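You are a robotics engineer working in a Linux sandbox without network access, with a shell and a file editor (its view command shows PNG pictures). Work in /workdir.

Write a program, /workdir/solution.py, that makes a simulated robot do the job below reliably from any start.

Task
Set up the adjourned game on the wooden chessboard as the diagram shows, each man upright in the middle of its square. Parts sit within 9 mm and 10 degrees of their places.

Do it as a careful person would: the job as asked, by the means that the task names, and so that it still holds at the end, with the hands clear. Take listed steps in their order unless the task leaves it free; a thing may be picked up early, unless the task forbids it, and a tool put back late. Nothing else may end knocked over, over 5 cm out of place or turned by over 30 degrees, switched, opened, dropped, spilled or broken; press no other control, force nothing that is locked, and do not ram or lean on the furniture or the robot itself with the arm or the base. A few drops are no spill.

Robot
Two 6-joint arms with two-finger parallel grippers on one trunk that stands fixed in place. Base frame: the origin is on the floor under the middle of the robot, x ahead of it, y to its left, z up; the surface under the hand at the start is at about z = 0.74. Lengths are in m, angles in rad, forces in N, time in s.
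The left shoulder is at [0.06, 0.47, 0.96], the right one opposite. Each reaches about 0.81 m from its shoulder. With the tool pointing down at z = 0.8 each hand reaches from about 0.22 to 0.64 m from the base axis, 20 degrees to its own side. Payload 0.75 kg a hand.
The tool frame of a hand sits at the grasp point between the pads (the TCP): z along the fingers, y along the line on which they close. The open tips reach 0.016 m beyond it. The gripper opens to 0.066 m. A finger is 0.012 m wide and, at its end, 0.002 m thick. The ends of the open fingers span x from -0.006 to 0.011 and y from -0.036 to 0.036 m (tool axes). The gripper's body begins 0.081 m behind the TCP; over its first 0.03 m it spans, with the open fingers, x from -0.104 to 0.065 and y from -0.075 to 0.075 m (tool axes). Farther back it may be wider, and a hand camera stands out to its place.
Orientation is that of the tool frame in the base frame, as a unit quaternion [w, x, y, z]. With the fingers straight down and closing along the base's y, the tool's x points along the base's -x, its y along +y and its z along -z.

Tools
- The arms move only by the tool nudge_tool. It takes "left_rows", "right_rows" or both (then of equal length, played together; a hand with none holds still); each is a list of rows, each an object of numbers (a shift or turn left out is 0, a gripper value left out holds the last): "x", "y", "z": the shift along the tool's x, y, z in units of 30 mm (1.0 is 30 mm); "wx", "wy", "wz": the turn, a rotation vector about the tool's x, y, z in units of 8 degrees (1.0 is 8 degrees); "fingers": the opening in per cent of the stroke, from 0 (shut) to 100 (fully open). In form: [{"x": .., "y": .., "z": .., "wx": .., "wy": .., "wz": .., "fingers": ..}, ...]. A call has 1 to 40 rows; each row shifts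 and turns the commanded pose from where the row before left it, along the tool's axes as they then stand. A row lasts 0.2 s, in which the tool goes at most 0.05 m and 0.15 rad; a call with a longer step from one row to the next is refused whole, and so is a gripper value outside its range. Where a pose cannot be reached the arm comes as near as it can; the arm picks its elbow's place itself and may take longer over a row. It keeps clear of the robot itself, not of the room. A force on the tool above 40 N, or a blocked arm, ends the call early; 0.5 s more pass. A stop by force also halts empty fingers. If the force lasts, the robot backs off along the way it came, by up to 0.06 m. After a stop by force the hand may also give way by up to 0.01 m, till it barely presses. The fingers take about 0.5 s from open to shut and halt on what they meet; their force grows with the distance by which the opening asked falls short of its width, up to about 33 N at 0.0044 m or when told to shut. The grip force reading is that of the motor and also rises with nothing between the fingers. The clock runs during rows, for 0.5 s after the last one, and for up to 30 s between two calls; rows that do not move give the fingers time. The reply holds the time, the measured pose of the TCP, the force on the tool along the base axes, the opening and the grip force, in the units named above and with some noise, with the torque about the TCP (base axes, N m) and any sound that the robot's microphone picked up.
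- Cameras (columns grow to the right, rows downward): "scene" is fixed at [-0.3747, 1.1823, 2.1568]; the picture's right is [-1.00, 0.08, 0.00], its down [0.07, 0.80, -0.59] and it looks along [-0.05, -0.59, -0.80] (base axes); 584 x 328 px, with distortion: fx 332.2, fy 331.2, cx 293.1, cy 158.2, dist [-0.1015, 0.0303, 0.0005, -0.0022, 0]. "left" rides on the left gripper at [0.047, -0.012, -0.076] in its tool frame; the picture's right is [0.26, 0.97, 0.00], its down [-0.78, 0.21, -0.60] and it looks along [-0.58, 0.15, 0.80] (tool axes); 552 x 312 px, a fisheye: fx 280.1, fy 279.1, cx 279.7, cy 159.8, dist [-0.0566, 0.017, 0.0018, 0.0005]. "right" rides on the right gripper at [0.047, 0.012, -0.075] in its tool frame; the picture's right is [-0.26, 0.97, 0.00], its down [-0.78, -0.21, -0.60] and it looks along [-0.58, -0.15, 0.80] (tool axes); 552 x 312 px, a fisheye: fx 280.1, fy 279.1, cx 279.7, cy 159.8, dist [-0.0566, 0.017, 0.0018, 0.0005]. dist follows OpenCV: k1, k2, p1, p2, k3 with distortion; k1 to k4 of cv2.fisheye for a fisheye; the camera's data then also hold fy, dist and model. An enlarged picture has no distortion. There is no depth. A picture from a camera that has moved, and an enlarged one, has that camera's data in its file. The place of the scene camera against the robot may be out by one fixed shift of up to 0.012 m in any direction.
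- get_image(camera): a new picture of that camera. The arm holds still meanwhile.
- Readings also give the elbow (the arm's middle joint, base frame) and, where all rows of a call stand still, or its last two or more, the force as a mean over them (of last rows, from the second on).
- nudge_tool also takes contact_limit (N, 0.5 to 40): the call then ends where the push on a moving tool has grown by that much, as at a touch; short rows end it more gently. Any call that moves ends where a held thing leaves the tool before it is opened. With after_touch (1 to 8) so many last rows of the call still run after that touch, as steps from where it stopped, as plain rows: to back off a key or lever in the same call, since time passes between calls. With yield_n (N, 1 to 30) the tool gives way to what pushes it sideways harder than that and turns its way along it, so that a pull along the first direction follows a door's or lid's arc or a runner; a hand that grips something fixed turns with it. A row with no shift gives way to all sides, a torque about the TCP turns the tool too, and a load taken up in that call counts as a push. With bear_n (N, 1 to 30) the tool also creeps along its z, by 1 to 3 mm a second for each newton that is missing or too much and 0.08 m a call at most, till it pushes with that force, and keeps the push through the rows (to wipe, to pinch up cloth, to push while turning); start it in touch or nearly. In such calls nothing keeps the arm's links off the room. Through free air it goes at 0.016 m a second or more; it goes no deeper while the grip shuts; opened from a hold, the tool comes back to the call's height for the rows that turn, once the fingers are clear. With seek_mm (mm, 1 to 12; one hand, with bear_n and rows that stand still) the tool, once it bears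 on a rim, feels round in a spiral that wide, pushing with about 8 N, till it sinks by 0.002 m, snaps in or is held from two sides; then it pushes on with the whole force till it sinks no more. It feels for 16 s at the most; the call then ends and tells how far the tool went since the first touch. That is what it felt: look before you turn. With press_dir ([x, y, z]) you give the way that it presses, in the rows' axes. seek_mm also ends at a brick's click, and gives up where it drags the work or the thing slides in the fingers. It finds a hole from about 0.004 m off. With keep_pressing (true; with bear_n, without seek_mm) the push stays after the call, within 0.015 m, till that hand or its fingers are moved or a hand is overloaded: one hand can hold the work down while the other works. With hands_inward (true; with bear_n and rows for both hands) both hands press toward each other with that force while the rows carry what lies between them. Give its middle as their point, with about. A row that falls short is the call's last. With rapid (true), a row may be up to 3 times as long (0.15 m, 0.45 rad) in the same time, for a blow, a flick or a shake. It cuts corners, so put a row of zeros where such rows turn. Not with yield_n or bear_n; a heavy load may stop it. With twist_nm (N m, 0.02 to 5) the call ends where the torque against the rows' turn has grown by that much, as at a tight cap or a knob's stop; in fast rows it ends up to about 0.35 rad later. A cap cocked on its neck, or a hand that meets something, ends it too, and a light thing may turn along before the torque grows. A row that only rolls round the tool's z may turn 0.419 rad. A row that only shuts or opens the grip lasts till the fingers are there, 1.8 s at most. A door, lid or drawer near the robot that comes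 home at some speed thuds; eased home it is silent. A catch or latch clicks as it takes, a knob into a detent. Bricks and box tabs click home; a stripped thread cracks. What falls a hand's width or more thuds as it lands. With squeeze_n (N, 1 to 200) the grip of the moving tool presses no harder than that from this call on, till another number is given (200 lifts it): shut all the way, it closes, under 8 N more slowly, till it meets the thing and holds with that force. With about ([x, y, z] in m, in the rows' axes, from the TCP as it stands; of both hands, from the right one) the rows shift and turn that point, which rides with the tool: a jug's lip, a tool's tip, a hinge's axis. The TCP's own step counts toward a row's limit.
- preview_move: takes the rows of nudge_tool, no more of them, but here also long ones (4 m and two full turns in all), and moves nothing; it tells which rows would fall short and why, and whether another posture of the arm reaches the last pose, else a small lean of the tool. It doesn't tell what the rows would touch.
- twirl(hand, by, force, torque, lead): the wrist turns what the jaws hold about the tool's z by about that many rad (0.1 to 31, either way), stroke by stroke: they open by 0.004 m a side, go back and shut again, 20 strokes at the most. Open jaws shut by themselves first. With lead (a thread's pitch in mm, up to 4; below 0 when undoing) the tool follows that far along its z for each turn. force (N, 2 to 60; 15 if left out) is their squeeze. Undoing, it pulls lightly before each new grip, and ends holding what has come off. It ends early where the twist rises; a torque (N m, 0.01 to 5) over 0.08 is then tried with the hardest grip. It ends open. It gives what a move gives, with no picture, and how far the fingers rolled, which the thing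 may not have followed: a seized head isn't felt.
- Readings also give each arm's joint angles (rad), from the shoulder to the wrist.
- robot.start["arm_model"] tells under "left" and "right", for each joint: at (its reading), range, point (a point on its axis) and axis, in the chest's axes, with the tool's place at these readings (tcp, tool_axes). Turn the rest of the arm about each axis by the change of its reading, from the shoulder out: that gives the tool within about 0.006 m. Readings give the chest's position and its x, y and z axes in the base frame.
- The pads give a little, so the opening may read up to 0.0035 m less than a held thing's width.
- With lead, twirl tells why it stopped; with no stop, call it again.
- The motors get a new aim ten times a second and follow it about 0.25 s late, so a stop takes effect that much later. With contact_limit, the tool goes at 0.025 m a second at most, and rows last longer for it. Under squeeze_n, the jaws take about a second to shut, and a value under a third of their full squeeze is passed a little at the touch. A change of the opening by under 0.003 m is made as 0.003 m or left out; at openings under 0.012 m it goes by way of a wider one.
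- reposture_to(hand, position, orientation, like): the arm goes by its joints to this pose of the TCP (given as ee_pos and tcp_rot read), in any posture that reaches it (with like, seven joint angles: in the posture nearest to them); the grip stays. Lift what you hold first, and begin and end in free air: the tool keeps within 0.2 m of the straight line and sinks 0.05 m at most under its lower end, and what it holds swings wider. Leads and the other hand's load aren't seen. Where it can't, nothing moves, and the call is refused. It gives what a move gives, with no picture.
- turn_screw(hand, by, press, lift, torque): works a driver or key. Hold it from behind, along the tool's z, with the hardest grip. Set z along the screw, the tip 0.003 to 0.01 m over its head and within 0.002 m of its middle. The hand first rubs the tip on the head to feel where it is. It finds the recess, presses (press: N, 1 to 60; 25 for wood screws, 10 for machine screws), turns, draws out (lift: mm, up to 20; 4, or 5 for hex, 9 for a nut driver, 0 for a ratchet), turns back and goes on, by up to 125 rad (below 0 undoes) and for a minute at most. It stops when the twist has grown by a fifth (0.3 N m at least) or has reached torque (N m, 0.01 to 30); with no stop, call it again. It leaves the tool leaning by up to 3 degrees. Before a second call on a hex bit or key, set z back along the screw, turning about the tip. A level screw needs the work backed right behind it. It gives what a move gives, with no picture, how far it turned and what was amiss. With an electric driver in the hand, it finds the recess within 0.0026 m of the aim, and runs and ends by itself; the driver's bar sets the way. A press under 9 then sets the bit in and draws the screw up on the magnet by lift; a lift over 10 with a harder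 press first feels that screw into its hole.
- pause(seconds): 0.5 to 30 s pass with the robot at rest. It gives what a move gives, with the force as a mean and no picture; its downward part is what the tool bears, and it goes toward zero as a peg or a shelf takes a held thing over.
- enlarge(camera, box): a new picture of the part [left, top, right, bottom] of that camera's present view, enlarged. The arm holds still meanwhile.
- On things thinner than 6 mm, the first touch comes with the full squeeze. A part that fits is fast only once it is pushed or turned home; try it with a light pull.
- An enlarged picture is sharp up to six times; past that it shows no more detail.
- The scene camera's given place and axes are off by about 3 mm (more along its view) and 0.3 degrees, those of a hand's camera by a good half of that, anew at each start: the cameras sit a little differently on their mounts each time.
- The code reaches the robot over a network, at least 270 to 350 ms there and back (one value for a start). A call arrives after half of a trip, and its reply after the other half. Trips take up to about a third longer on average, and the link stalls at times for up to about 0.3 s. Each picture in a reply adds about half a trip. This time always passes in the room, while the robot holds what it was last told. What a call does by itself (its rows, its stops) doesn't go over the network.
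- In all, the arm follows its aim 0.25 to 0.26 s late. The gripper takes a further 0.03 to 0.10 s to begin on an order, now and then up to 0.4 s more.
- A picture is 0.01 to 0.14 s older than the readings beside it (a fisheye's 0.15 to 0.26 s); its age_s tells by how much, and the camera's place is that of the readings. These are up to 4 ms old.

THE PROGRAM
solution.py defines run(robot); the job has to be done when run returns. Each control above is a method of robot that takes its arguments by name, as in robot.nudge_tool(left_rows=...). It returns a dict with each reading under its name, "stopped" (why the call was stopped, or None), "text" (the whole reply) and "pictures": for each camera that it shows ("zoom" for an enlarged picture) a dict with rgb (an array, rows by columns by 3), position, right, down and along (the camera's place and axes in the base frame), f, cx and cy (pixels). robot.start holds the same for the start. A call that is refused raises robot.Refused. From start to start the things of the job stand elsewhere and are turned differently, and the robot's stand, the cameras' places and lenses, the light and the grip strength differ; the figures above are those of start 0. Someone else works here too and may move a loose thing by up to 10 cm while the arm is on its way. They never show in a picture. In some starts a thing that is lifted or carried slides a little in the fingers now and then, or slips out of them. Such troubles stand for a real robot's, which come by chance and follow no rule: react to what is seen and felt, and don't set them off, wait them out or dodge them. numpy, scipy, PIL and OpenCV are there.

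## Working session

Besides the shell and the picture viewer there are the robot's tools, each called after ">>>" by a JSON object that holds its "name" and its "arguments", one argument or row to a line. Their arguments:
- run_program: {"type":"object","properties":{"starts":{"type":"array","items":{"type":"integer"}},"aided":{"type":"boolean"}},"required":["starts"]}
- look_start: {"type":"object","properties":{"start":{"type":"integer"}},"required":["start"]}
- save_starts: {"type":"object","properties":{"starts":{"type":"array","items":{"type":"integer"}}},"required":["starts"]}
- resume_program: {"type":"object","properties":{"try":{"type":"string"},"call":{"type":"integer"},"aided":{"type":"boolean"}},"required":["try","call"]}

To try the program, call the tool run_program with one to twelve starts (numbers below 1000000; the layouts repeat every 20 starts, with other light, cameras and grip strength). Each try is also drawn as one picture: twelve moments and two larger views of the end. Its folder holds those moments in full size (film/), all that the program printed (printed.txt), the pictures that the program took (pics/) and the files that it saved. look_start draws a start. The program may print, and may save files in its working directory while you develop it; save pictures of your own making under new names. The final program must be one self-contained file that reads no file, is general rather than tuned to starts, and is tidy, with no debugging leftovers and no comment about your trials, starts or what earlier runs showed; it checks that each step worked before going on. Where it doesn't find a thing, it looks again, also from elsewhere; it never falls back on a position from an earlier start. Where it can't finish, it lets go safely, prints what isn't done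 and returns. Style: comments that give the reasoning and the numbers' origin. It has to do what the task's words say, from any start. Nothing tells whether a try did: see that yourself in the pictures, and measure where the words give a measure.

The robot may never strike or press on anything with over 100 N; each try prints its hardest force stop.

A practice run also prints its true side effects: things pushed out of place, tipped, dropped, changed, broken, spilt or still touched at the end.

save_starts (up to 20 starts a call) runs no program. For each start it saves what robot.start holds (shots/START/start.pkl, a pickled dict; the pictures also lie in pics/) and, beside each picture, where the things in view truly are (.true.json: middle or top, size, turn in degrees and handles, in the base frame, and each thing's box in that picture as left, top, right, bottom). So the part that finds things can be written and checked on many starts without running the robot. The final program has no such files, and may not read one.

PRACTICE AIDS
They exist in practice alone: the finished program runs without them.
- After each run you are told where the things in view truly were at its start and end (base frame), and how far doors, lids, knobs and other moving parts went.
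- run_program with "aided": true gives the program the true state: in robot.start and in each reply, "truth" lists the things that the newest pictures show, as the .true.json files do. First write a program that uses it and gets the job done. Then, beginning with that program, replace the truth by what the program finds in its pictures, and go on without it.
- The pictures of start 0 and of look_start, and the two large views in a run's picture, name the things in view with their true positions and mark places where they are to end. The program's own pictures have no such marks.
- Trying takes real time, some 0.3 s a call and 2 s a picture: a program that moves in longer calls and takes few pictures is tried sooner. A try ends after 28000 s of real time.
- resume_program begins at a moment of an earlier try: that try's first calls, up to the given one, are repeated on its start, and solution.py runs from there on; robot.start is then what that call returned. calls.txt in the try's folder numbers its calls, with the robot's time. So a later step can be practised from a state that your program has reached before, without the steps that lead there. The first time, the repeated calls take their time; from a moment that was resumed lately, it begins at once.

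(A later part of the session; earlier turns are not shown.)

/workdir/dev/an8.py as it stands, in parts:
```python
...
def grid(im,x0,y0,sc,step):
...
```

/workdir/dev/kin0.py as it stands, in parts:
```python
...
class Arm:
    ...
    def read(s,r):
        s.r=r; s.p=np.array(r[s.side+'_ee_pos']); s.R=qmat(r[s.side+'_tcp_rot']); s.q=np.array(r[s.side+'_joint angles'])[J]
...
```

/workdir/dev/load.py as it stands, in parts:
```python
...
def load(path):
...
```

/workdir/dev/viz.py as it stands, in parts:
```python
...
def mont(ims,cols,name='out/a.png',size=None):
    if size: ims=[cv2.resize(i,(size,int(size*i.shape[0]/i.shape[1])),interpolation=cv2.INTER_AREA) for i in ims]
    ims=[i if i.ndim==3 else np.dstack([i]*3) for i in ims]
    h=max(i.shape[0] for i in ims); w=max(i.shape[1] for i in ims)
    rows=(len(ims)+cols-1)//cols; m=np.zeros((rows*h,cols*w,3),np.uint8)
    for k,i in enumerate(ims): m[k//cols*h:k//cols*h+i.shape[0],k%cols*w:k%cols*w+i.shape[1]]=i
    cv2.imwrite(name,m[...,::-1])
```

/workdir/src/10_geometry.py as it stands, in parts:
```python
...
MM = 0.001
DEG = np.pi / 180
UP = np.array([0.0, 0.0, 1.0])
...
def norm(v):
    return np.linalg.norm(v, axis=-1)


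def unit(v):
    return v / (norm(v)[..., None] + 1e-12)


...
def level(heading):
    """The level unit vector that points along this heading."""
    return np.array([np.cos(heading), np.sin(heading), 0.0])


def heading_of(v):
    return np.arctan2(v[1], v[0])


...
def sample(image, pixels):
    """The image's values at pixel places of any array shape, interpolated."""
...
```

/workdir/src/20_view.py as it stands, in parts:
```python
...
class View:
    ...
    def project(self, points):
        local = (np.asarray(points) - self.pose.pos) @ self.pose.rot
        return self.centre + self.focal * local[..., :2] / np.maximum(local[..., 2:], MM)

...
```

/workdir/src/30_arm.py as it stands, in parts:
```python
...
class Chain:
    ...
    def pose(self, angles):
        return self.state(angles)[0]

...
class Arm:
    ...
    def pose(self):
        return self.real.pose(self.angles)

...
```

```bash
cd /workdir && cat src/30_arm.py src/40_board.py dev/x_collect.py dev/load.py dev/viz.py
```

```text
# ---------------------------------------------------------------------------
# The arms
# ---------------------------------------------------------------------------

CAMERA_AT = np.array([47.15, 12.4, -75.55]) * MM    # the right one's, in its tool frame
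JOINTS = [0, 1, 3, 4, 5, 6]    # the third of the seven listed joints is fixed

# Friction lets each joint come to rest this far (rad) short of its command:
# half the gap between its readings when it comes from either side.
FRICTION = np.array([0.0045, 0.013, 0.0085, 0.002, 0.002, 0.006])


class Chain:
    """An arm's kinematics, with errors that make the real arm differ from the model.

    The errors are a small shift and turn before each joint and before the
    tool (7 x 6 numbers), and each joint's give under the hand's weight (6).
    """

    def __init__(self, model, chest):
        self.zero = np.array(model["at"])[JOINTS]
        self.limits = np.array(model["range"])[JOINTS]
        self.points = chest @ np.array(model["point"])[JOINTS]
        self.axes = unit(np.array(model["axis"])[JOINTS] @ chest.rot.T)
        tool_axes = Rotation.from_matrix(np.array(model["tool_axes"]).T).as_matrix()
        self.tool = chest @ Pose(model["tcp"], tool_axes)
        self.set_errors(np.zeros(48))

    def set_errors(self, errors):
        self.errors = errors
        self.flaws = [swing(point, error[3:]).shifted(error[:3]) for point, error
                      in zip([*self.points, self.tool.pos], errors[:42].reshape(7, 6))]

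    def walk(self, angles):
        """The tool's pose and, for each joint and the tool, the turn and place it has got."""
        frame, rots, places = Pose(), [], []
        for flaw, point, axis, angle in zip(self.flaws, self.points, self.axes, angles - self.zero):
            frame = frame @ flaw
            rots.append(frame.rot)
            places.append(frame @ point)
            frame = frame @ swing(point, axis * angle)
        frame = frame @ self.flaws[6]
        tool = frame @ self.tool
        return tool, np.array([*rots, frame.rot]), np.array([*places, tool.pos])

    def state(self, angles):
        """The tool's pose and its derivatives by the joint angles and by the errors."""
        tool, rots, places = self.walk(angles)
        axes = np.einsum("jab,jb->ja", rots[:6], self.axes)
        # The hand's weight acts about midway between the wrist and the tips.
        levers = -np.cross(axes, (places[4] + tool.pos) / 2 - places[:6])[:, 2]
        if self.errors.any():
            tool, rots, places = self.walk(angles + self.errors[42:] * levers)
        by_angle = np.c_[np.cross(axes, tool.pos - places[:6]), axes].T
        by_flaw = np.zeros((6, 7, 6))
        by_flaw[:3, :, :3] = by_flaw[3:, :, 3:] = rots.transpose(1, 0, 2)
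        by_flaw[:3, :, 3:] = np.cross(rots.transpose(0, 2, 1),
                                      (tool.pos - places)[:, None]).transpose(2, 0, 1)
        return tool, by_angle, np.c_[by_flaw.reshape(6, 42), by_angle * levers]

    def pose(self, angles):
        return self.state(angles)[0]

    def solve(self, goal, angles):
        """The joint angles next to the given ones that reach a pose, or None."""
        for _ in range(40):
            tool, by_angle, _ = self.state(angles)
            miss = tool.step_to(goal)
            if np.abs(miss).max() < 2e-5:
                return angles
            step = np.linalg.solve(by_angle.T @ by_angle + 1e-6 * np.eye(6), by_angle.T @ miss)
            angles = angles + step * min(1, 0.4 / np.abs(step).max())
        return None

    def drawn_to(self, angles, pose, by_place, by_axes):
        """Joint angles between the given ones and those of a pose, weighted against 1."""
        tool, by_angle, _ = self.state(angles)
        weighted = by_angle.T * np.repeat([by_place, by_axes], 3) ** 2
        return angles + np.linalg.solve(weighted @ by_angle + np.eye(6), weighted @ tool.step_to(pose))

    def spread(self):
        """How large the errors may be, as a covariance.

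        The robot's description speaks of 2 to 6 degrees and some millimetres:
        the degrees go to the joints' zeros, and the links are nearly right.
        """
        spread = np.diag(np.r_[np.tile([1.5 * MM] * 3 + [0.2 * DEG] * 3, 7), [0.03] * 6] ** 2)
        for joint, (axis, size) in enumerate(zip(self.axes, [1, 1, 1, 3, 2, 2])):
            block = slice(6 * joint + 3, 6 * joint + 6)
            spread[block, block] += np.outer(axis, axis) * (size * DEG) ** 2
        return spread


def camera_pose(picture):
    axes = np.c_[picture["right"], picture["down"], picture["along"]]
    return Pose(picture["position"], Rotation.from_matrix(axes).as_matrix())


class Arm:
    """One arm with its hand and camera. Its poses are true ones, not readings."""

    def __init__(self, robot, side):
        self.robot, self.side = robot, side
        start = robot.start
        chest = Pose(start["chest position"], np.array(start["chest axes"]).T)
        self.as_read = Chain(start["arm_model"][side], chest)
        self.real = Chain(start["arm_model"][side], chest)
        self.shoulder = self.as_read.points[1]
        self.take_readings(start)
        self.command = self.as_read.pose(self.angles)
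        self.droop = np.zeros(6)    # where a joint would rest without friction, less its command
        self.lens = start["pictures"][side]
        told = camera_pose(self.lens)
        self.told_mount = Pose(CAMERA_AT * [1, -np.sign(self.shoulder[1]), 1],
                               self.as_read.tool.rot.T @ told.rot)
        # The camera's told place is out by one fixed shift along the base axes.
        self.told_shift = told.pos - (self.command @ self.told_mount).pos
        self.mount = self.told_mount

    def take_readings(self, reply):
        w, x, y, z = reply[self.side + "_tcp_rot"]
        read = Pose(reply[self.side + "_ee_pos"], Rotation.from_quat([x, y, z, w]).as_matrix())
        angles = np.array(reply[self.side + "_joint angles"])[JOINTS]
        # The angles (to 0.5 mrad), the place (0.1 mm) and the axes (1 mrad)
        # are rounded apart, so together they tell more than each alone.
        self.angles = self.as_read.drawn_to(angles, read, 5, 0.5)
        self.opening = reply[self.side + "_opening"]

    @property
    def pose(self):
        return self.real.pose(self.angles)

    def outward(self, point):
        """The heading from the shoulder to a point."""
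        return heading_of(point - self.shoulder)

    def posture(self, goal):
        """The joint angles, elbow up, that reach a pose with room to spare, or None."""
        chain = self.as_read
        upper, fore = chain.points[2] - self.shoulder, chain.points[4] - chain.points[2]
        wrist = goal @ (chain.tool.inverse() @ chain.points[4]) - self.shoulder
        if norm(wrist) > norm(upper) + norm(fore):
            return None
        angles = self.real.solve(goal, self.angles)
        if angles is None or (np.abs(angles - chain.limits.mean(axis=1))
                              > np.ptp(chain.limits, axis=1) / 2 - 0.04).any():
            return None
        return angles

    def rows_for(self, commands):
        """Rows that lead the commanded pose through these joint angles."""
        rows, poses, at = [], [], self.command
        for angles in commands:
            step = at.step_to(self.as_read.pose(angles))
            parts = int(max(norm(step[:3]) / 0.049, norm(step[3:]) / 0.148)) + 1
            for _ in range(parts):
                units = np.r_[step[:3] @ at.rot / 0.03, step[3:] @ at.rot / (8 * DEG)] / parts
                rows.append(dict(zip(("x", "y", "z", "wx", "wy", "wz"), map(float, units))))
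                at = at.stepped(step / parts)
                poses.append(at)
        return rows, poses

    def send(self, rows, **options):
        reply = self.robot.nudge_tool(**{self.side + "_rows": rows}, **options)
        self.take_readings(reply)
        return reply

    def follow(self, path, **options):
        """Goes through joint angles, one set a row, making up for the joints' friction."""
        steps = np.diff([self.angles, *path], axis=0)
        # Each joint is led by its friction in the way that it has to go, and
        # is eased at the end, so that it doesn't creep on.
        leads = FRICTION * np.clip(steps / 0.0006, -1, 1)
        commands = list(path + leads - self.droop)
        rows, poses = self.rows_for([*commands, commands[-1], path[-1] - self.droop])
        for first in range(0, len(rows), 40):
            reply = self.send(rows[first:first + 40], **options)
            self.command = poses[:first + 40][-1]
            if reply["stopped"]:
                raise Trouble(f"the {self.side} arm was stopped: {reply['stopped']}")
        led = np.abs(leads[-1]) >= FRICTION
        self.droop += 0.7 * led * np.clip(self.angles - path[-1], -0.01, 0.01)

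    def move(self, *goals, pace=0.03):
        """Goes along straight lines through poses, by at most `pace` metres a row."""
        path, at, angles = [], self.pose, self.angles
        for goal in goals:
            step = at.step_to(goal)
            count = int(max(norm(step[:3]) / pace, norm(step[3:]) / 0.12)) + 1
            for share in np.arange(1, count + 1) / count:
                angles = self.real.solve(at.stepped(step * share), angles)
                if angles is None:
                    raise Trouble(f"the {self.side} arm can't reach {goal.pos.round(3)}")
                path.append(angles)
            at = goal
        self.follow(np.array(path))

    def set_fingers(self, opening, **options):
        return self.send([{"fingers": float(np.clip(100 * opening / 0.066, 0, 100))}], **options)

    def look(self, at=None, width=1.3):
        """An enlarged picture about `width` rad across, toward a point or straight ahead."""
        lens, camera = self.lens, self.pose @ self.mount
        way = UP if at is None else unit(camera.inverse() @ at)
        # In a fisheye the distance from the picture's middle goes with the angle.
        middle = [lens["cx"], lens["cy"]] + lens["f"] * np.arccos(way[2]) * unit(way[:2])
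        size = np.array(lens["rgb"].shape[1::-1])
        middle = np.clip(middle, 10, size - 10)
        half = np.minimum(lens["f"] * width / 2, np.minimum(middle, size - middle))
        box = [int(edge) for edge in np.r_[middle - half, middle + half]]
        picture = self.robot.enlarge(camera=self.side, box=box)["pictures"]["zoom"]
        return self.view_of(picture)

    def view_of(self, picture):
        told = camera_pose(picture).shifted(-self.told_shift) @ self.told_mount.inverse()
        self.angles = self.as_read.drawn_to(self.angles, told, 20, 20)
        view = View(picture, self.pose @ self.mount)
        return view


# ---------------------------------------------------------------------------
# The wooden board, which also serves to calibrate the arms
# ---------------------------------------------------------------------------

TABLE_Z = 0.74            # from the robot's description
SQUARE = 38 * MM          # measured: a board of 340 mm with a border of 18 mm
BOARD_HALF = 170 * MM
BOARD_THICK = 13 * MM


class Board:
    """The board's pose (x toward its far side, z up) and the sightings that it rests on."""

    def __init__(self, arms):
        self.arms = arms
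        self.pose = None
        self.sightings = []    # (arm, its joint angles, its camera's pose in the board's frame)

    def patch_in(self, view):
        """The level chequered patch at table height: (places, its pose to the camera)."""
        for places, pixels in find_chequers(view.gray):
            seen = view.plane_pose(places * SQUARE, pixels)
            middle = view.pose @ seen @ np.r_[places.mean(axis=0) * SQUARE, 0]
            if (view.pose @ seen).rot[2, 2] > np.cos(12 * DEG) and abs(middle[2] - TABLE_Z) < 0.07:
                return places, seen
        return None, None

    def find(self, arm):
        """Looks for the board till one picture shows all of its rows and files."""
        spots = [np.array([x, y, TABLE_Z]) for x in (0.4, 0.55) for y in (0, 0.15, -0.15)]
        for attempt in range(10):
            view = arm.look(width=1.6)
            places, seen = self.patch_in(view)
            if places is None:
                spot = spots[attempt % len(spots)]
            else:
                middle = grid_middle(places)
                patch = view.pose @ seen
                spot = patch @ np.r_[(places.mean(axis=0) if middle is None else middle) * SQUARE, 0]
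                if middle is not None:
                    quarters = np.rint(heading_of(patch.rot[:, 0]) / (90 * DEG))
                    seen = seen @ Pose(np.r_[middle * SQUARE, 0], turn(-UP * quarters * 90 * DEG))
                    self.pose = Pose(spot, turn(UP * heading_of((view.pose @ seen).rot[:, 0])))
                    self.sightings.append((arm, arm.angles, seen.inverse()))
                    self.adjust()
                    return
            heading = arm.outward(spot)
            out = min(norm((spot - arm.shoulder)[:2]) - 0.2, 0.45) - 0.03 * (attempt % 3)
            place = np.r_[(arm.shoulder + out * level(heading))[:2], TABLE_Z + 0.33]
            arm.move(Pose(place, hand_axes(heading, 12 * DEG)))
        raise Trouble("the wooden board was not found")

    def sight(self, arm, view):
        """Adds what a picture shows of the board. Gives the hand's miss, or None."""
        places, seen = self.patch_in(view)
        if places is None or len(places) < 12:
            return None
        # The patch doesn't tell which squares it has; the hand's place does,
        # which is known to much less than half a square.
        hand = self.pose.inverse() @ arm.pose
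        own = (arm.mount @ seen).inverse()
        quarters = np.rint(turn_vector(hand.rot @ own.rot.T)[2] / (90 * DEG))
        own = Pose(rot=turn(UP * quarters * 90 * DEG)) @ own
        own = own.shifted(np.rint((hand.pos - own.pos) / SQUARE) * [SQUARE, SQUARE, 0])
        self.sightings.append((arm, arm.angles, own @ arm.mount))
        self.adjust()
        return hand.step_to(own)

    def adjust(self):
        """Fits both arms' errors and the board's place and turn to all sightings."""
        prior = np.zeros((100, 100))
        blocks = {arm: slice(48 * i, 48 * i + 48) for i, arm in enumerate(self.arms)}
        for arm, block in blocks.items():
            prior[block, block] = np.linalg.inv(arm.real.spread())
        noise = np.array([0.25 * MM] * 3 + [0.06 * DEG] * 3)    # of one sighting
        for _ in range(2):
            normal = prior.copy()
            pull = -prior @ np.concatenate([*(arm.real.errors for arm in self.arms), np.zeros(4)])
            for arm, angles, camera in self.sightings:
                tool, _, by_error = arm.real.state(angles)
                seen = self.pose @ camera @ arm.mount.inverse()
                slope = np.zeros((6, 100))
                slope[:, blocks[arm]] = by_error
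                slope[:3, 96:99] = -np.eye(3)
                slope[:, 99] = -np.r_[np.cross(UP, seen.pos - self.pose.pos), UP]
                normal += slope.T / noise ** 2 @ slope
                pull += slope.T / noise ** 2 @ tool.step_to(seen)
            step = np.linalg.solve(normal, pull)
            for arm, block in blocks.items():
                arm.real.set_errors(arm.real.errors + step[block])
            self.pose = self.pose.stepped(np.r_[step[96:99], UP * step[99]])


import pickle, time
np.set_printoptions(precision=1,suppress=True,linewidth=200,floatmode='fixed',sign=' ')
LOG=[]
def pp(p): return (p.pos,p.rot)
def run(robot):
    t0=time.time(); out=open('notes.txt','w')
    def P(*a): print(*a,file=out,flush=True)
    L,R=Arm(robot,'left'),Arm(robot,'right'); B=Board([L,R])
    _en=robot.enlarge
    class Rb:
        def __getattr__(s,k): return getattr(robot,k)
        def enlarge(s,camera,box):
            r=_en(camera=camera,box=box); A=L if camera=='left' else R
            pic=r['pictures']['zoom']; LOG.append(dict(tag=TAG[0],side=camera,pic=pic,q=A.angles,op=A.opening))
            d=(A.as_read.pose(A.angles)@Pose([0.04714,-0.0124 if camera=='left' else 0.0124,-0.0755],A.mount.rot)).step_to(camera_pose(pic)); P('   drift',d*1e3)
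            for t in r.get('truth',[]): TR[t['name'],tuple(t['centre'])]=t
            return r
    TAG=['']; TR={(t['name'],tuple(t['centre'])):t for t in robot.start['truth']}
    L.robot=R.robot=Rb()
    def mv(A,*g,**k):
        A.move(*g,**k); e=g[-1].step_to(A.pose); P('mv',TAG[0],A.side,e[:3]*1e3,np.degrees(e[3:]),'droop',A.droop*1e3)
    def park(A): mv(A,Pose([0.33,A.shoulder[1]*1.05,1.02],hand_axes(0,0)))
    try:
        park(R); TAG[0]='find'; B.find(L); P('board',B.pose.pos*1e3)
        for A,O in ((L,R),(R,L)):
            TAG[0]='cal'; sg=np.sign(A.shoulder[1])
            for back,side,h,twist,lean in [(.16,0,.22,0,0),(.10,.1,.14,-45,0),(.2,.12,.10,-35,15),(.22,0,.12,0,28),(.2,-.12,.2,40,5),(.08,-.14,.12,75,0),(.1,0,.07,0,8),(.07,.14,.2,-80,-8)]:
                hd=A.outward(B.pose.pos); d=norm((B.pose.pos-A.shoulder)[:2])
                p=A.shoulder+min(d-back,0.54)*level(hd)+side*level(hd+np.pi/2); p[2]=B.pose.pos[2]+max(h,.11)
                mv(A,Pose(p,hand_axes(hd+twist*DEG,lean*DEG))); m=B.sight(A,A.look())
                P('  miss',None if m is None else (m[:3]*1e3,np.degrees(m[3:])),B.pose.pos*1e3)
            TAG[0]='diagram'
            D=B.pose.pos+[0.32,0,0.13]
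            for k,p in enumerate([B.pose.pos+[-0.05,sg*0.12,0.27],B.pose.pos+[0.03,sg*0.08,0.25]]):
                hd=heading_of(D-p); g=None
                while g is None or A.posture(g) is None:
                    g=Pose(p,hand_axes(heading_of(D-p),25*DEG)); p=p+0.02*unit(A.shoulder-p)*[1,1,0]
                mv(A,Pose(p,g.rot)); A.look(); A.look(D,0.8)
            TAG[0]='tray'
            men=[t for t in TR.values() if t['name'].startswith('white' if A is L else 'black')]
            c=np.mean([t['centre'] for t in men],0); hd=A.outward(c)
            for back,h,lean,tw in [(0.02,0.18,-12,0),(0.12,0.15,5,0),(0.10,0.14,0,70),(0.10,0.14,0,-70)]:
                mv(A,Pose(c-back*level(hd+tw*DEG)+UP*h,hand_axes(hd+tw*DEG,lean*DEG))); A.look(c,0.95)
            TAG[0]='fingers'
            for op in (0.033,0.012,0.066): A.set_fingers(op); A.look(width=1.5); A.look(A.pose.pos,0.9)
            men=[t for t in TR.values() if t['name'].startswith('white' if A is L else 'black')]
            for t in men:
                c=np.array(t['centre']); TAG[0]='hover '+t['name']
                if 'pawn' in t['name'] or 'knight' in t['name'] or 'rook' in t['name']:
                    g=Pose([c[0],c[1],0.84],hand_axes(A.outward(c),0)); mv(A,g); mv(A,g); mv(A,g.shifted(-0.012*UP),pace=0.006); A.look(c,0.8)
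            mv(A,A.pose.shifted(UP*0.05))
            c=np.mean([t['centre'] for t in men],0)
            for hd in (-sg*65*DEG,):
                p=c-0.12*level(hd); p[2]=0.80
                g=Pose(p,hand_axes(hd,25*DEG))
                if A.posture(g) is None or p[0]<0.3: continue
                mv(A,g.shifted(UP*0.1),g)
                for t in men:
                    TAG[0]='side '+t['name']; A.look(np.array(t['centre']),0.4)
                mv(A,g.shifted(UP*0.1))
            TAG[0]='park'; park(A)
    finally:
        pickle.dump(dict(start=robot.start,log=LOG,truth=list(TR.values()),board=pp(B.pose),err={A.side:A.real.errors for A in (L,R)},sight=[(a.side,q,pp(c)) for a,q,c in B.sightings]),open('log.pkl','wb'))
        print(time.time()-t0)
import pickle,sys,glob,time
sys.path.insert(0,'/workdir/dev'); from viz import *
exec(compile(''.join(open(f).read() for f in sorted(glob.glob('/workdir/src/*.py'))),'all','exec'))
np.set_printoptions(precision=1,suppress=True,linewidth=200,floatmode='fixed',sign=' ')
def load(path):
    d=pickle.load(open(path+'/log.pkl','rb'))
    class R: start=d['start']
    arms={s:Arm(R,s) for s in('left','right')}; B=Board(list(arms.values())); B.pose=Pose(*d['board'])
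    for s,A in arms.items():
        A.real.set_errors(d['err'][s])
    def view(e):
        A=arms[e['side']]; A.angles=e['q']; A.opening=e['op']; return A.view_of(e['pic'])
    for e in d['log']:
        if e['tag'] in('find','cal','diagram','tray'): B.sight(arms[e['side']],view(e))
    b=[t for t in d['truth'] if 'board' in t['name']][0]
    W=B.pose@Pose(b['centre'][:2]+[0.753],turn(UP*(b['yaw']+90)*DEG)).inverse()
    return d,arms,B,W,view
import numpy as np, cv2
def mont(ims,cols,name='out/a.png',size=None):
    if size: ims=[cv2.resize(i,(size,int(size*i.shape[0]/i.shape[1])),interpolation=cv2.INTER_AREA) for i in ims]
    ims=[i if i.ndim==3 else np.dstack([i]*3) for i in ims]
    h=max(i.shape[0] for i in ims); w=max(i.shape[1] for i in ims)
    rows=(len(ims)+cols-1)//cols; m=np.zeros((rows*h,cols*w,3),np.uint8)
    for k,i in enumerate(ims): m[k//cols*h:k//cols*h+i.shape[0],k%cols*w:k%cols*w+i.shape[1]]=i
    cv2.imwrite(name,m[...,::-1])
```

```bash
cd /workdir && cat dev/an8.py dev/an9.py; python3 - <<'E'
import pickle
for s in (1,10,14,15):
    d=pickle.load(open(f'runs/005_start{s}/log.pkl','rb'))
    print(s,[(i,e['tag'],e['side'][0]) for i,e in enumerate(d['log'])])
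print(d['truth'][:3])
E
cat runs/006_start3/notes.txt | head -50; cat dev/x_ctl2.py
```

```text
exec(open('dev/load.py').read())
d,arms,B,W,view=load('runs/005_start1')
def grid(im,x0,y0,sc,step):
    im=np.ascontiguousarray((255*(im.clip(0,255)/255.)**0.6).astype(np.uint8)); o=im.copy()
    for v in range(-200,200,step):
        c=(255,0,0) if v%(2*step)==0 else (255,255,0)
        x=int(round((v-x0)*sc)); y=int(round((y0-v)*sc)); cv2.line(o,(x,0),(x,2000),c,1); cv2.line(o,(0,y),(2000,y),c,1)
    im=cv2.addWeighted(im,.7,o,.3,0)
    for v in range(-200,200,2*step):
        cv2.putText(im,str(v),(int((v-x0)*sc),12),0,.4,(255,0,0)); cv2.putText(im,str(v),(0,int((y0-v)*sc)),0,.4,(255,0,0))
    return im
if __name__=='__main__':
  ims=[]
  P=[e for e in d['log'] if e['tag']=='fingers' and e['side']=='left']
  for e,sg in ((P[4],1),(P[0],1),(P[2],1)):
    v=view(e); v.pose=arms['left'].mount.shifted([-.0014,.0003,.0028])
    z,x=np.mgrid[25:-95:-.2,-50:50:.2]; ims.append(grid(sample(v.rgb,v.project(np.stack([x*MM,0*x+sg*e['op']/2,z*MM],-1))),-50,25,5,5))
  mont(ims,3)
__name__='x'; exec(open('dev/an8.py').read())
M=arms['left'].mount.shifted([-.0014,.0003,.0028])
def ray(px,op,sg,f=237.7,c=(277.4,276.3)):
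    r=M.rot@np.r_[(np.array(px)-c)/f,1]; o=M.pos*1e3; m=np.array([1,sg,1]); return o*m-[0,op/2,0],r*m
obs=[((362,242),(500,317),65.9,1),((324,233),(473,317),33,1),((242,212),(93,237),33,-1),((268,219),(151,251),12,-1),((200,202),(0,213),65.9,-1),((300,227),(418,310),12,1)]
for z in (16,0,-20,-40,-50):
    A=[];b=[]
    for p,q,op,sg in obs:
        o,r=ray(p,op,sg); n=unit(np.cross(r,ray(q,op,sg)[1])); A.append(n[:2]); b.append(n@o-n[2]*z)
    x=np.linalg.lstsq(np.array(A),b); print(z,x[0],x[1])
ims=[]
for run,picks in (('runs/005_start14',[('side white wooden queen',0),('side white wooden bishop',0),('side white wooden pawn',2),('side white wooden knight',0)]),):
    d,arms,B,W,view=load(run); print((W@[.42,-.12,.753])*1e3)
    for tag,k in picks:
        e=[e for e in d['log'] if e['tag']==tag][k]; v=view(e); t=[t for t in d['truth'] if t['name']==tag[5:]][k]
        c=W@(t['centre'][:2]+[0.7447]); h=heading_of(c-v.pose.pos); print(tag,np.degrees(h),t['yaw'],np.degrees(np.arcsin(unit(v.pose.pos-c)[2])),norm(v.pose.pos-c))
        u=level(h-np.pi/2) if 'knight' not in tag else level(t['yaw']*DEG)
        z,x=np.mgrid[68:-8:-1/12,-16:16:1/12]; ims.append(grid(sample(v.rgb,v.project(c+x[...,None]*MM*u+z[...,None]*MM*UP)),-16,68,12,2))
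mont(ims,4)
for s in (1,14,15):
    d=pickle.load(open(f'runs/005_start{s}/log.pkl','rb')); print(s,len([e for e in d['log'] if e['tag'].startswith('side')]))
1 [(0, 'find', 'l'), (1, 'cal', 'l'), (2, 'cal', 'l'), (3, 'cal', 'l'), (4, 'cal', 'l'), (5, 'cal', 'l'), (6, 'cal', 'l'), (7, 'cal', 'l'), (8, 'cal', 'l'), (9, 'diagram', 'l'), (10, 'diagram', 'l'), (11, 'diagram', 'l'), (12, 'diagram', 'l'), (13, 'tray', 'l'), (14, 'tray', 'l'), (15, 'tray', 'l'), (16, 'tray', 'l'), (17, 'fingers', 'l'), (18, 'fingers', 'l'), (19, 'fingers', 'l'), (20, 'fingers', 'l'), (21, 'fingers', 'l'), (22, 'fingers', 'l'), (23, 'hover white wooden rook', 'l'), (24, 'hover white wooden knight', 'l'), (25, 'hover white wooden pawn', 'l'), (26, 'hover white wooden pawn', 'l'), (27, 'hover white wooden pawn', 'l'), (28, 'side white wooden king', 'l'), (29, 'side white wooden queen', 'l'), (30, 'side white wooden rook', 'l'), (31, 'side white wooden bishop', 'l'), (32, 'side white wooden knight', 'l'), (33, 'side white wooden pawn', 'l'), (34, 'side white wooden pawn', 'l'), (35, 'side white wooden pawn', 'l'), (36, 'cal', 'r'), (37, 'cal', 'r'), (38, 'cal', 'r'), (39, 'cal', 'r'), (40, 'cal', 'r'), (41, 'cal', 'r'), (42, 'cal', 'r'), (43, 'cal', 'r'), (44, 'diagram', 'r'), (45, 'diagram', 'r'), (46, 'diagram', 'r'), (47, 'diagram', 'r'), (48, 'tray', 'r'), (49, 'tray', 'r'), (50, 'tray', 'r'), (51, 'tray', 'r'), (52, 'fingers', 'r'), (53, 'fingers', 'r'), (54, 'fingers', 'r'), (55, 'fingers', 'r'), (56, 'fingers', 'r'), (57, 'fingers', 'r'), (58, 'hover black wooden rook', 'r'), (59, 'hover black wooden knight', 'r'), (60, 'hover black wooden pawn', 'r'), (61, 'hover black wooden pawn', 'r'), (62, 'side black wooden king', 'r'), (63, 'side black wooden queen', 'r'), (64, 'side black wooden rook',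 'r'), (65, 'side black wooden bishop', 'r'), (66, 'side black wooden knight', 'r'), (67, 'side black wooden pawn', 'r'), (68, 'side black wooden pawn', 'r')]
10 [(0, 'find', 'l'), (1, 'find', 'l'), (2, 'cal', 'l'), (3, 'cal', 'l'), (4, 'cal', 'l'), (5, 'cal', 'l'), (6, 'cal', 'l'), (7, 'cal', 'l'), (8, 'cal', 'l'), (9, 'cal', 'l'), (10, 'diagram', 'l'), (11, 'diagram', 'l'), (12, 'diagram', 'l'), (13, 'diagram', 'l'), (14, 'tray', 'l'), (15, 'tray', 'l'), (16, 'tray', 'l'), (17, 'tray', 'l'), (18, 'fingers', 'l'), (19, 'fingers', 'l'), (20, 'fingers', 'l'), (21, 'fingers', 'l'), (22, 'fingers', 'l'), (23, 'fingers', 'l'), (24, 'hover white wooden rook', 'l'), (25, 'hover white wooden knight', 'l'), (26, 'hover white wooden pawn', 'l')]
14 [(0, 'find', 'l'), (1, 'cal', 'l'), (2, 'cal', 'l'), (3, 'cal', 'l'), (4, 'cal', 'l'), (5, 'cal', 'l'), (6, 'cal', 'l'), (7, 'cal', 'l'), (8, 'cal', 'l'), (9, 'diagram', 'l'), (10, 'diagram', 'l'), (11, 'diagram', 'l'), (12, 'diagram', 'l'), (13, 'tray', 'l'), (14, 'tray', 'l'), (15, 'tray', 'l'), (16, 'tray', 'l'), (17, 'fingers', 'l'), (18, 'fingers', 'l'), (19, 'fingers', 'l'), (20, 'fingers', 'l'), (21, 'fingers', 'l'), (22, 'fingers', 'l'), (23, 'hover white wooden rook', 'l'), (24, 'hover white wooden knight', 'l'), (25, 'hover white wooden pawn', 'l'), (26, 'hover white wooden pawn', 'l'), (27, 'hover white wooden pawn', 'l'), (28, 'side white wooden king', 'l'), (29, 'side white wooden queen', 'l'), (30, 'side white wooden rook', 'l'), (31, 'side white wooden bishop', 'l'), (32, 'side white wooden knight', 'l'), (33, 'side white wooden pawn', 'l'), (34, 'side white wooden pawn', 'l'), (35, 'side white wooden pawn', 'l'), (36, 'cal', 'r'), (37, 'cal', 'r'), (38, 'cal', 'r'), (39, 'cal', 'r'), (40, 'cal', 'r'), (41, 'cal', 'r'),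 (42, 'cal', 'r'), (43, 'cal', 'r'), (44, 'diagram', 'r'), (45, 'diagram', 'r'), (46, 'diagram', 'r'), (47, 'diagram', 'r'), (48, 'tray', 'r'), (49, 'tray', 'r'), (50, 'tray', 'r'), (51, 'tray', 'r'), (52, 'fingers', 'r'), (53, 'fingers', 'r'), (54, 'fingers', 'r'), (55, 'fingers', 'r'), (56, 'fingers', 'r'), (57, 'fingers', 'r'), (58, 'hover black wooden rook', 'r'), (59, 'hover black wooden knight', 'r'), (60, 'hover black wooden pawn', 'r'), (61, 'hover black wooden pawn', 'r'), (62, 'side black wooden king', 'r'), (63, 'side black wooden queen', 'r'), (64, 'side black wooden rook', 'r'), (65, 'side black wooden bishop', 'r'), (66, 'side black wooden knight', 'r'), (67, 'side black wooden pawn', 'r'), (68, 'side black wooden pawn', 'r')]
15 [(0, 'find', 'l'), (1, 'cal', 'l'), (2, 'cal', 'l'), (3, 'cal', 'l'), (4, 'cal', 'l'), (5, 'cal', 'l'), (6, 'cal', 'l'), (7, 'cal', 'l'), (8, 'cal', 'l'), (9, 'diagram', 'l'), (10, 'diagram', 'l'), (11, 'diagram', 'l'), (12, 'diagram', 'l'), (13, 'tray', 'l'), (14, 'tray', 'l'), (15, 'tray', 'l'), (16, 'tray', 'l'), (17, 'fingers', 'l'), (18, 'fingers', 'l'), (19, 'fingers', 'l'), (20, 'fingers', 'l'), (21, 'fingers', 'l'), (22, 'fingers', 'l'), (23, 'hover white wooden rook', 'l'), (24, 'hover white wooden knight', 'l'), (25, 'hover white wooden pawn', 'l'), (26, 'hover white wooden pawn', 'l'), (27, 'hover white wooden pawn', 'l'), (28, 'side white wooden king', 'l'), (29, 'side white wooden queen', 'l'), (30, 'side white wooden rook', 'l'), (31, 'side white wooden bishop', 'l'), (32, 'side white wooden knight', 'l'), (33, 'side white wooden pawn', 'l'), (34, 'side white wooden pawn', 'l'), (35, 'side white wooden pawn', 'l'), (36, 'cal', 'r'), (37, 'cal', 'r'), (38, 'cal', 'r'), (39, 'cal', 'r'), (40, 'cal', 'r'), (41, 'cal', 'r'),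 (42, 'cal', 'r'), (43, 'cal', 'r'), (44, 'diagram', 'r'), (45, 'diagram', 'r'), (46, 'diagram', 'r'), (47, 'diagram', 'r'), (48, 'tray', 'r'), (49, 'tray', 'r'), (50, 'tray', 'r'), (51, 'tray', 'r'), (52, 'fingers', 'r'), (53, 'fingers', 'r'), (54, 'fingers', 'r'), (55, 'fingers', 'r'), (56, 'fingers', 'r'), (57, 'fingers', 'r'), (58, 'hover black wooden rook', 'r'), (59, 'hover black wooden knight', 'r'), (60, 'hover black wooden pawn', 'r'), (61, 'hover black wooden pawn', 'r'), (62, 'side black wooden king', 'r'), (63, 'side black wooden queen', 'r'), (64, 'side black wooden rook', 'r'), (65, 'side black wooden bishop', 'r'), (66, 'side black wooden knight', 'r'), (67, 'side black wooden pawn', 'r'), (68, 'side black wooden pawn', 'r')]
[{'name': 'wooden chessboard', 'centre': [0.348, -0.07, 0.746], 'size': [0.34, 0.34, 0.013], 'yaw': -91.0, 'tilt': 0, 'foot_top_z': [0.74, 0.753]}, {'name': 'white wooden king', 'centre': [0.288, 0.169, 0.778], 'size': [0.027, 0.027, 0.066], 'yaw': -102.0, 'tilt': 0, 'foot_top_z': [0.745, 0.811]}, {'name': 'white wooden queen', 'centre': [0.331, 0.23, 0.774], 'size': [0.026, 0.026, 0.058], 'yaw': 120.0, 'tilt': 0, 'foot_top_z': [0.745, 0.803]}]
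import pickle, time
def run(robot):
    rng=np.random.default_rng(0)
    A=Arm(robot,'right')
    f=lambda a:' '.join('%5.1f'%x for x in np.asarray(a)*1e3)
    K=("x", "y", "z", "wx", "wy", "wz")
    def raw(cmds,dec=None,mode='pre'):
        rows=[]; at=A.command
        for q in cmds:
            st=at.step_to(A.as_read.pose(q))
            Rm={'pre':at.rot,'post':at.stepped(st).rot,'mid':at.stepped(st/2).rot}[mode]
            u=np.r_[st[:3]@Rm/0.03,st[3:]@at.rot/(8*DEG)]
            if dec: u=u.round(dec)
            rows.append(dict(zip(K,map(float,u)))); at=Pose(at.pos+Rm@u[:3]*0.03,at.rot@turn(u[3:]*8*DEG))
        A.send(rows); A.command=at
    def line(a,b,n): return [a+(b-a)*(i+1)/n for i in range(n)]
    def dither(q): return [q+FRICTION*a for a in (2,2,-1.7,-1.7,1.4,1.4,-1.2,-1.2,1,1,-.8,-.8,.6,-.5,.3,0,0)]
    G=Pose([0.42,-0.25,0.93],hand_axes(0.5,0.1)); qc=A.as_read.solve(G,A.angles)
    raw(line(A.angles,qc,10)+dither(qc),2); last=[A.pose]
    def rep(tag):
        raw(dither(qc),2); print('%-22s'%tag,f(last[0].step_to(A.pose))); last[0]=A.pose
    rep('dither'); rep('dither')
    for i in range(15): A.send([{}])
    rep('15 zero calls')
    for i in range(2): A.send([{'y':0.004,'wz':0.004}]*40)
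    rep('expect 9.6mm 44.7mrad')
    for i in range(2): A.send([{'y':-0.004,'wz':-0.004}]*40)
    rep('back')
    for i in range(8): A.send([{'y':1,'z':0.5}]); A.send([{'y':-1,'z':-0.5}])
    rep('to-fro calls')
    for i in range(8): A.send([{'wz':1}]); A.send([{'wz':-1}])
    rep('to-fro turn calls')
    loop=[A.as_read.solve(G.stepped(np.r_[0.02*np.sin(a),0.02*(1-np.cos(a)),0,0.06*np.sin(a),0.0,0.06*(1-np.cos(a))]),qc) for a in np.arange(1,41)*np.pi/2]
    for mode in('pre','post','mid'):
        raw(loop,2,mode); rep('loops '+mode)cat: runs/006_start3/notes.txt: No such file or directory
```

View /workdir/start0/pics/000_scene.png

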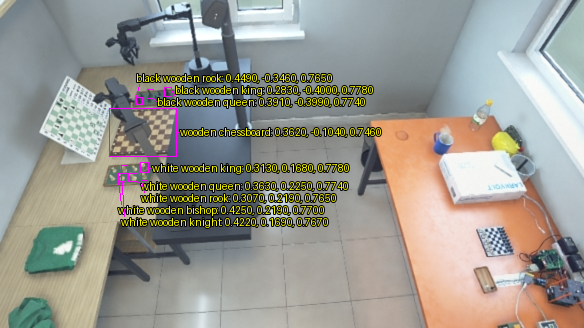

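```bash
cd /workdir && cat > dev/an10.py <<'E'
exec(open('dev/load.py').read())
ims=[]
for s in (1,14,15):
    d=pickle.load(open(f'runs/005_start{s}/log.pkl','rb'))
    T=[e for e in d['log'] if e['tag']=='tray']
    ims+=[T[i]['pic']['rgb'] for i in (1,2,5,7)]
mont(ims,4,size=480)
E
python3 dev/an10.py
```

```text
(no output)
```

View /workdir/out/a.png

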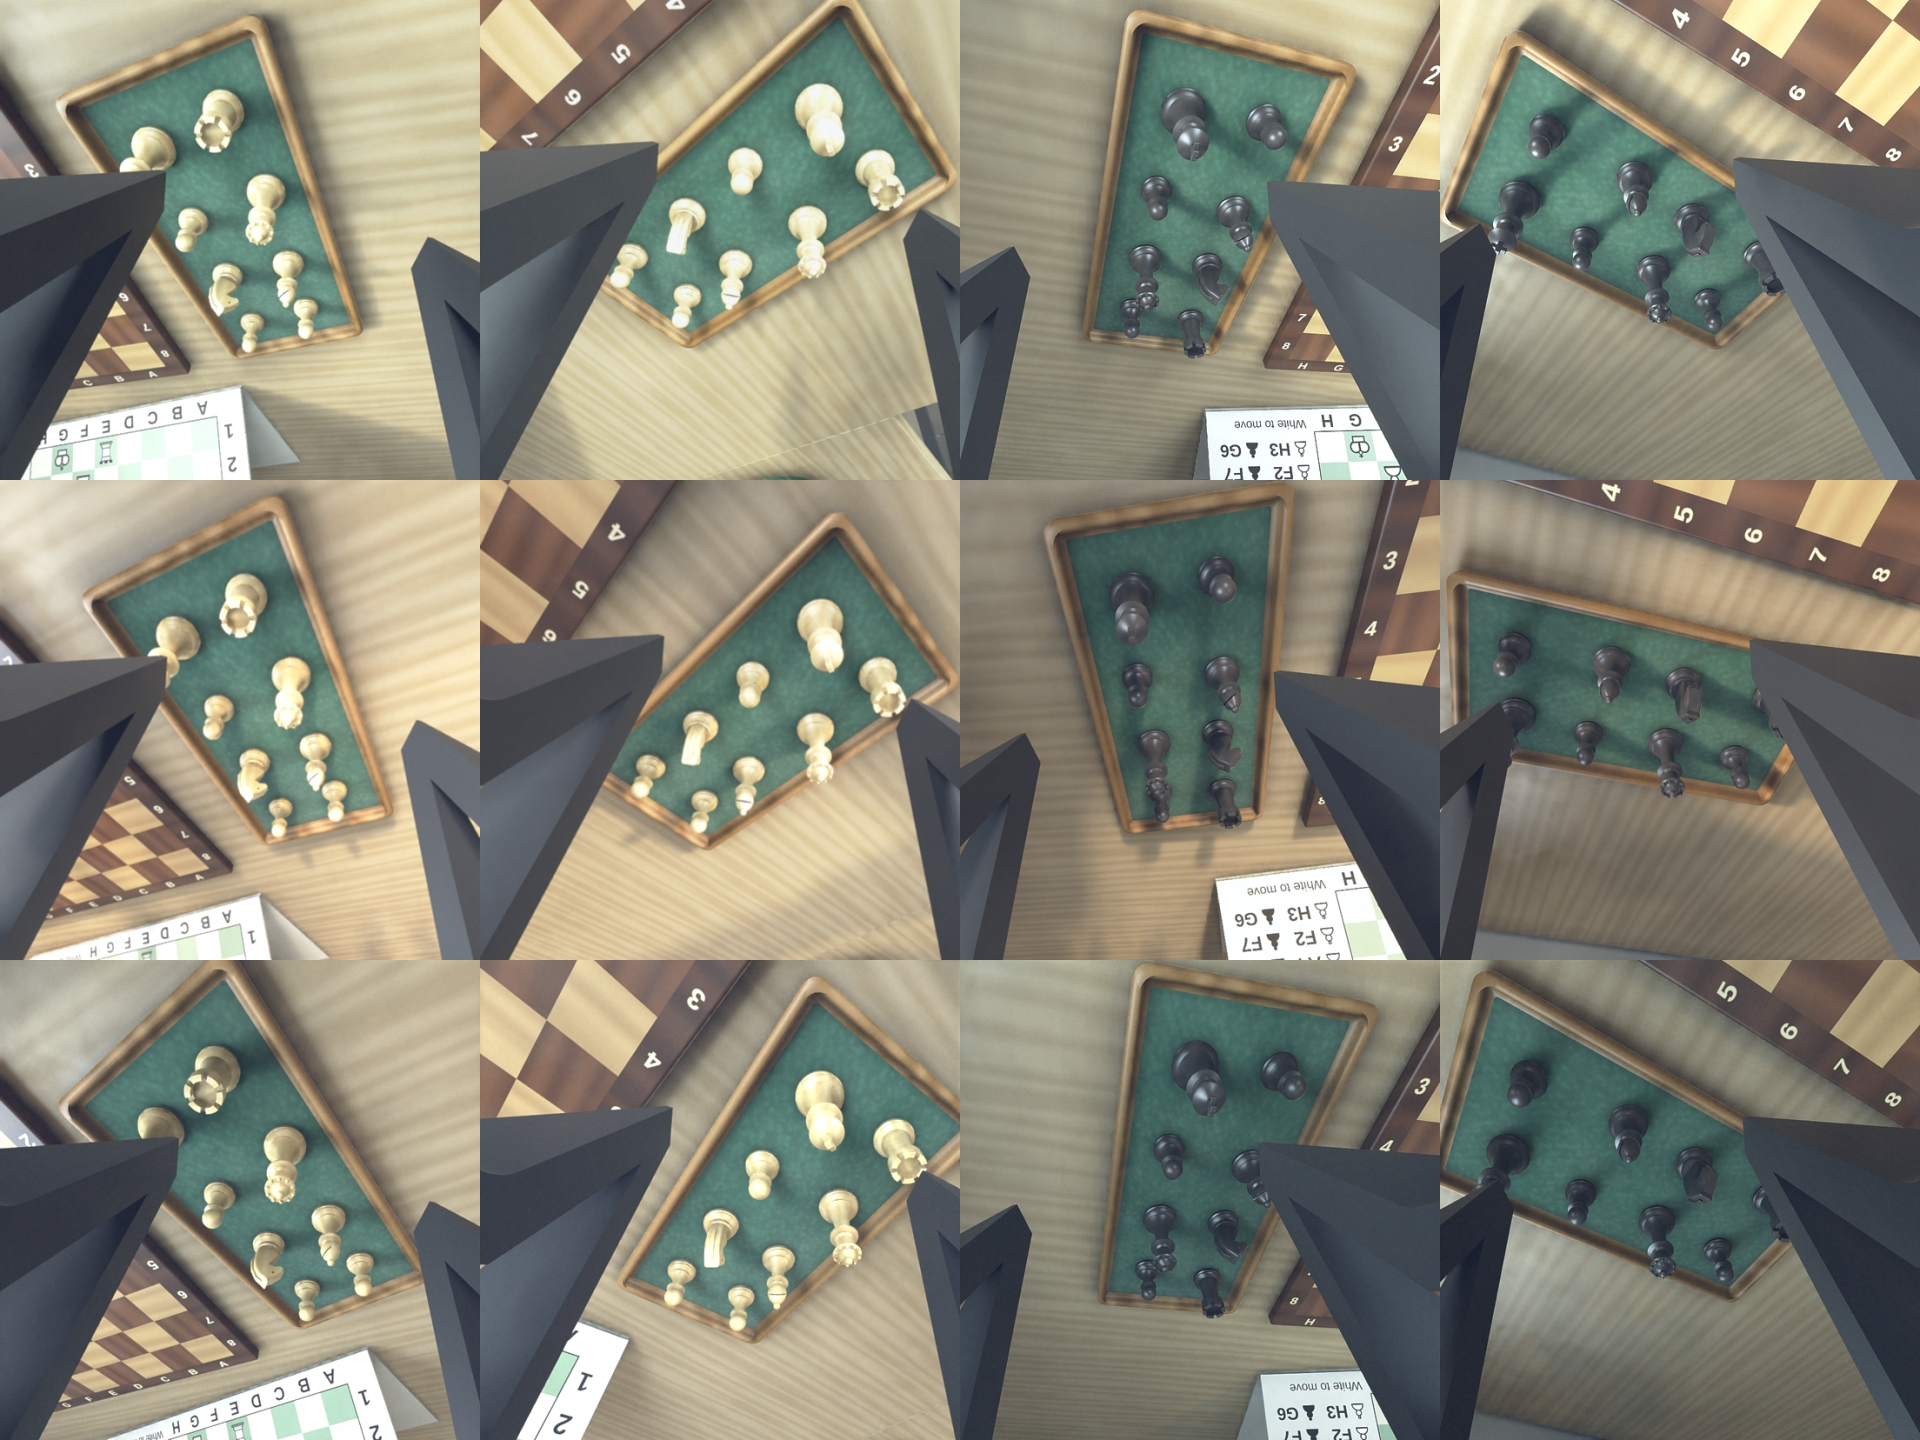

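```bash
cd /workdir && cat > dev/an11.py <<'E'
__name__='x'; exec(open('dev/an8.py').read())
print(np.array(arms['left'].as_read.limits).round(2).tolist(), arms['left'].as_read.axes.round(2).tolist(), arms['right'].as_read.axes.round(2).tolist())
ims=[]
for run,picks in (('runs/005_start1',[('side white wooden king',0),('side white wooden rook',0),('side black wooden king',0),('side black wooden rook',0),('side black wooden knight',0)]),):
    d,arms,B,W,view=load(run)
    for tag,k in picks:
        e=[e for e in d['log'] if e['tag']==tag][k]; v=view(e); t=[t for t in d['truth'] if t['name']==tag[5:]][k]
        c=W@(t['centre'][:2]+[0.7447]); h=heading_of(c-v.pose.pos); print(tag,np.degrees(h),t['yaw'],np.degrees(np.arcsin(unit(v.pose.pos-c)[2])),norm(v.pose.pos-c))
        u=level(h-np.pi/2) if 'knight' not in tag else level(t['yaw']*DEG)
        z,x=np.mgrid[72:-8:-1/10,-18:18:1/10]; ims.append(grid(sample(v.rgb,v.project(c+x[...,None]*MM*u+z[...,None]*MM*UP)),-18,72,10,2))
mont(ims,5)
E
python3 dev/an11.py
```

```text
[[-3.05, 3.05], [-1.82, 1.22], [0.03, 3.11], [-3.05, 3.05], [-1.83, 2.2], [-3.05, 3.05]] [[0.0, 0.0, -1.0], [0.7, 0.71, 0.0], [0.7, 0.71, 0.0], [-0.7, 0.7, 0.12], [0.7, 0.71, 0.0], [0.02, -0.02, 1.0]] [[0.0, 0.0, 1.0], [-0.65, 0.76, 0.0], [-0.65, 0.76, 0.0], [0.76, 0.65, -0.05], [-0.65, 0.76, -0.0], [-0.01, -0.01, -1.0]]
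side white wooden king -86.57974488229422 -102.0 25.21919921409701 0.23758836226837288
side white wooden rook -89.82930175692167 -68.0 31.609531514776066 0.1933224642774882
side black wooden king 90.35009399801845 -179.0 34.82464843033434 0.18264659858691934
side black wooden rook 49.291967404867904 -130.0 21.97031762174335 0.279045673608158
side black wooden knight 61.05985004857223 85.0 25.131448854672804 0.24581917951929083
```

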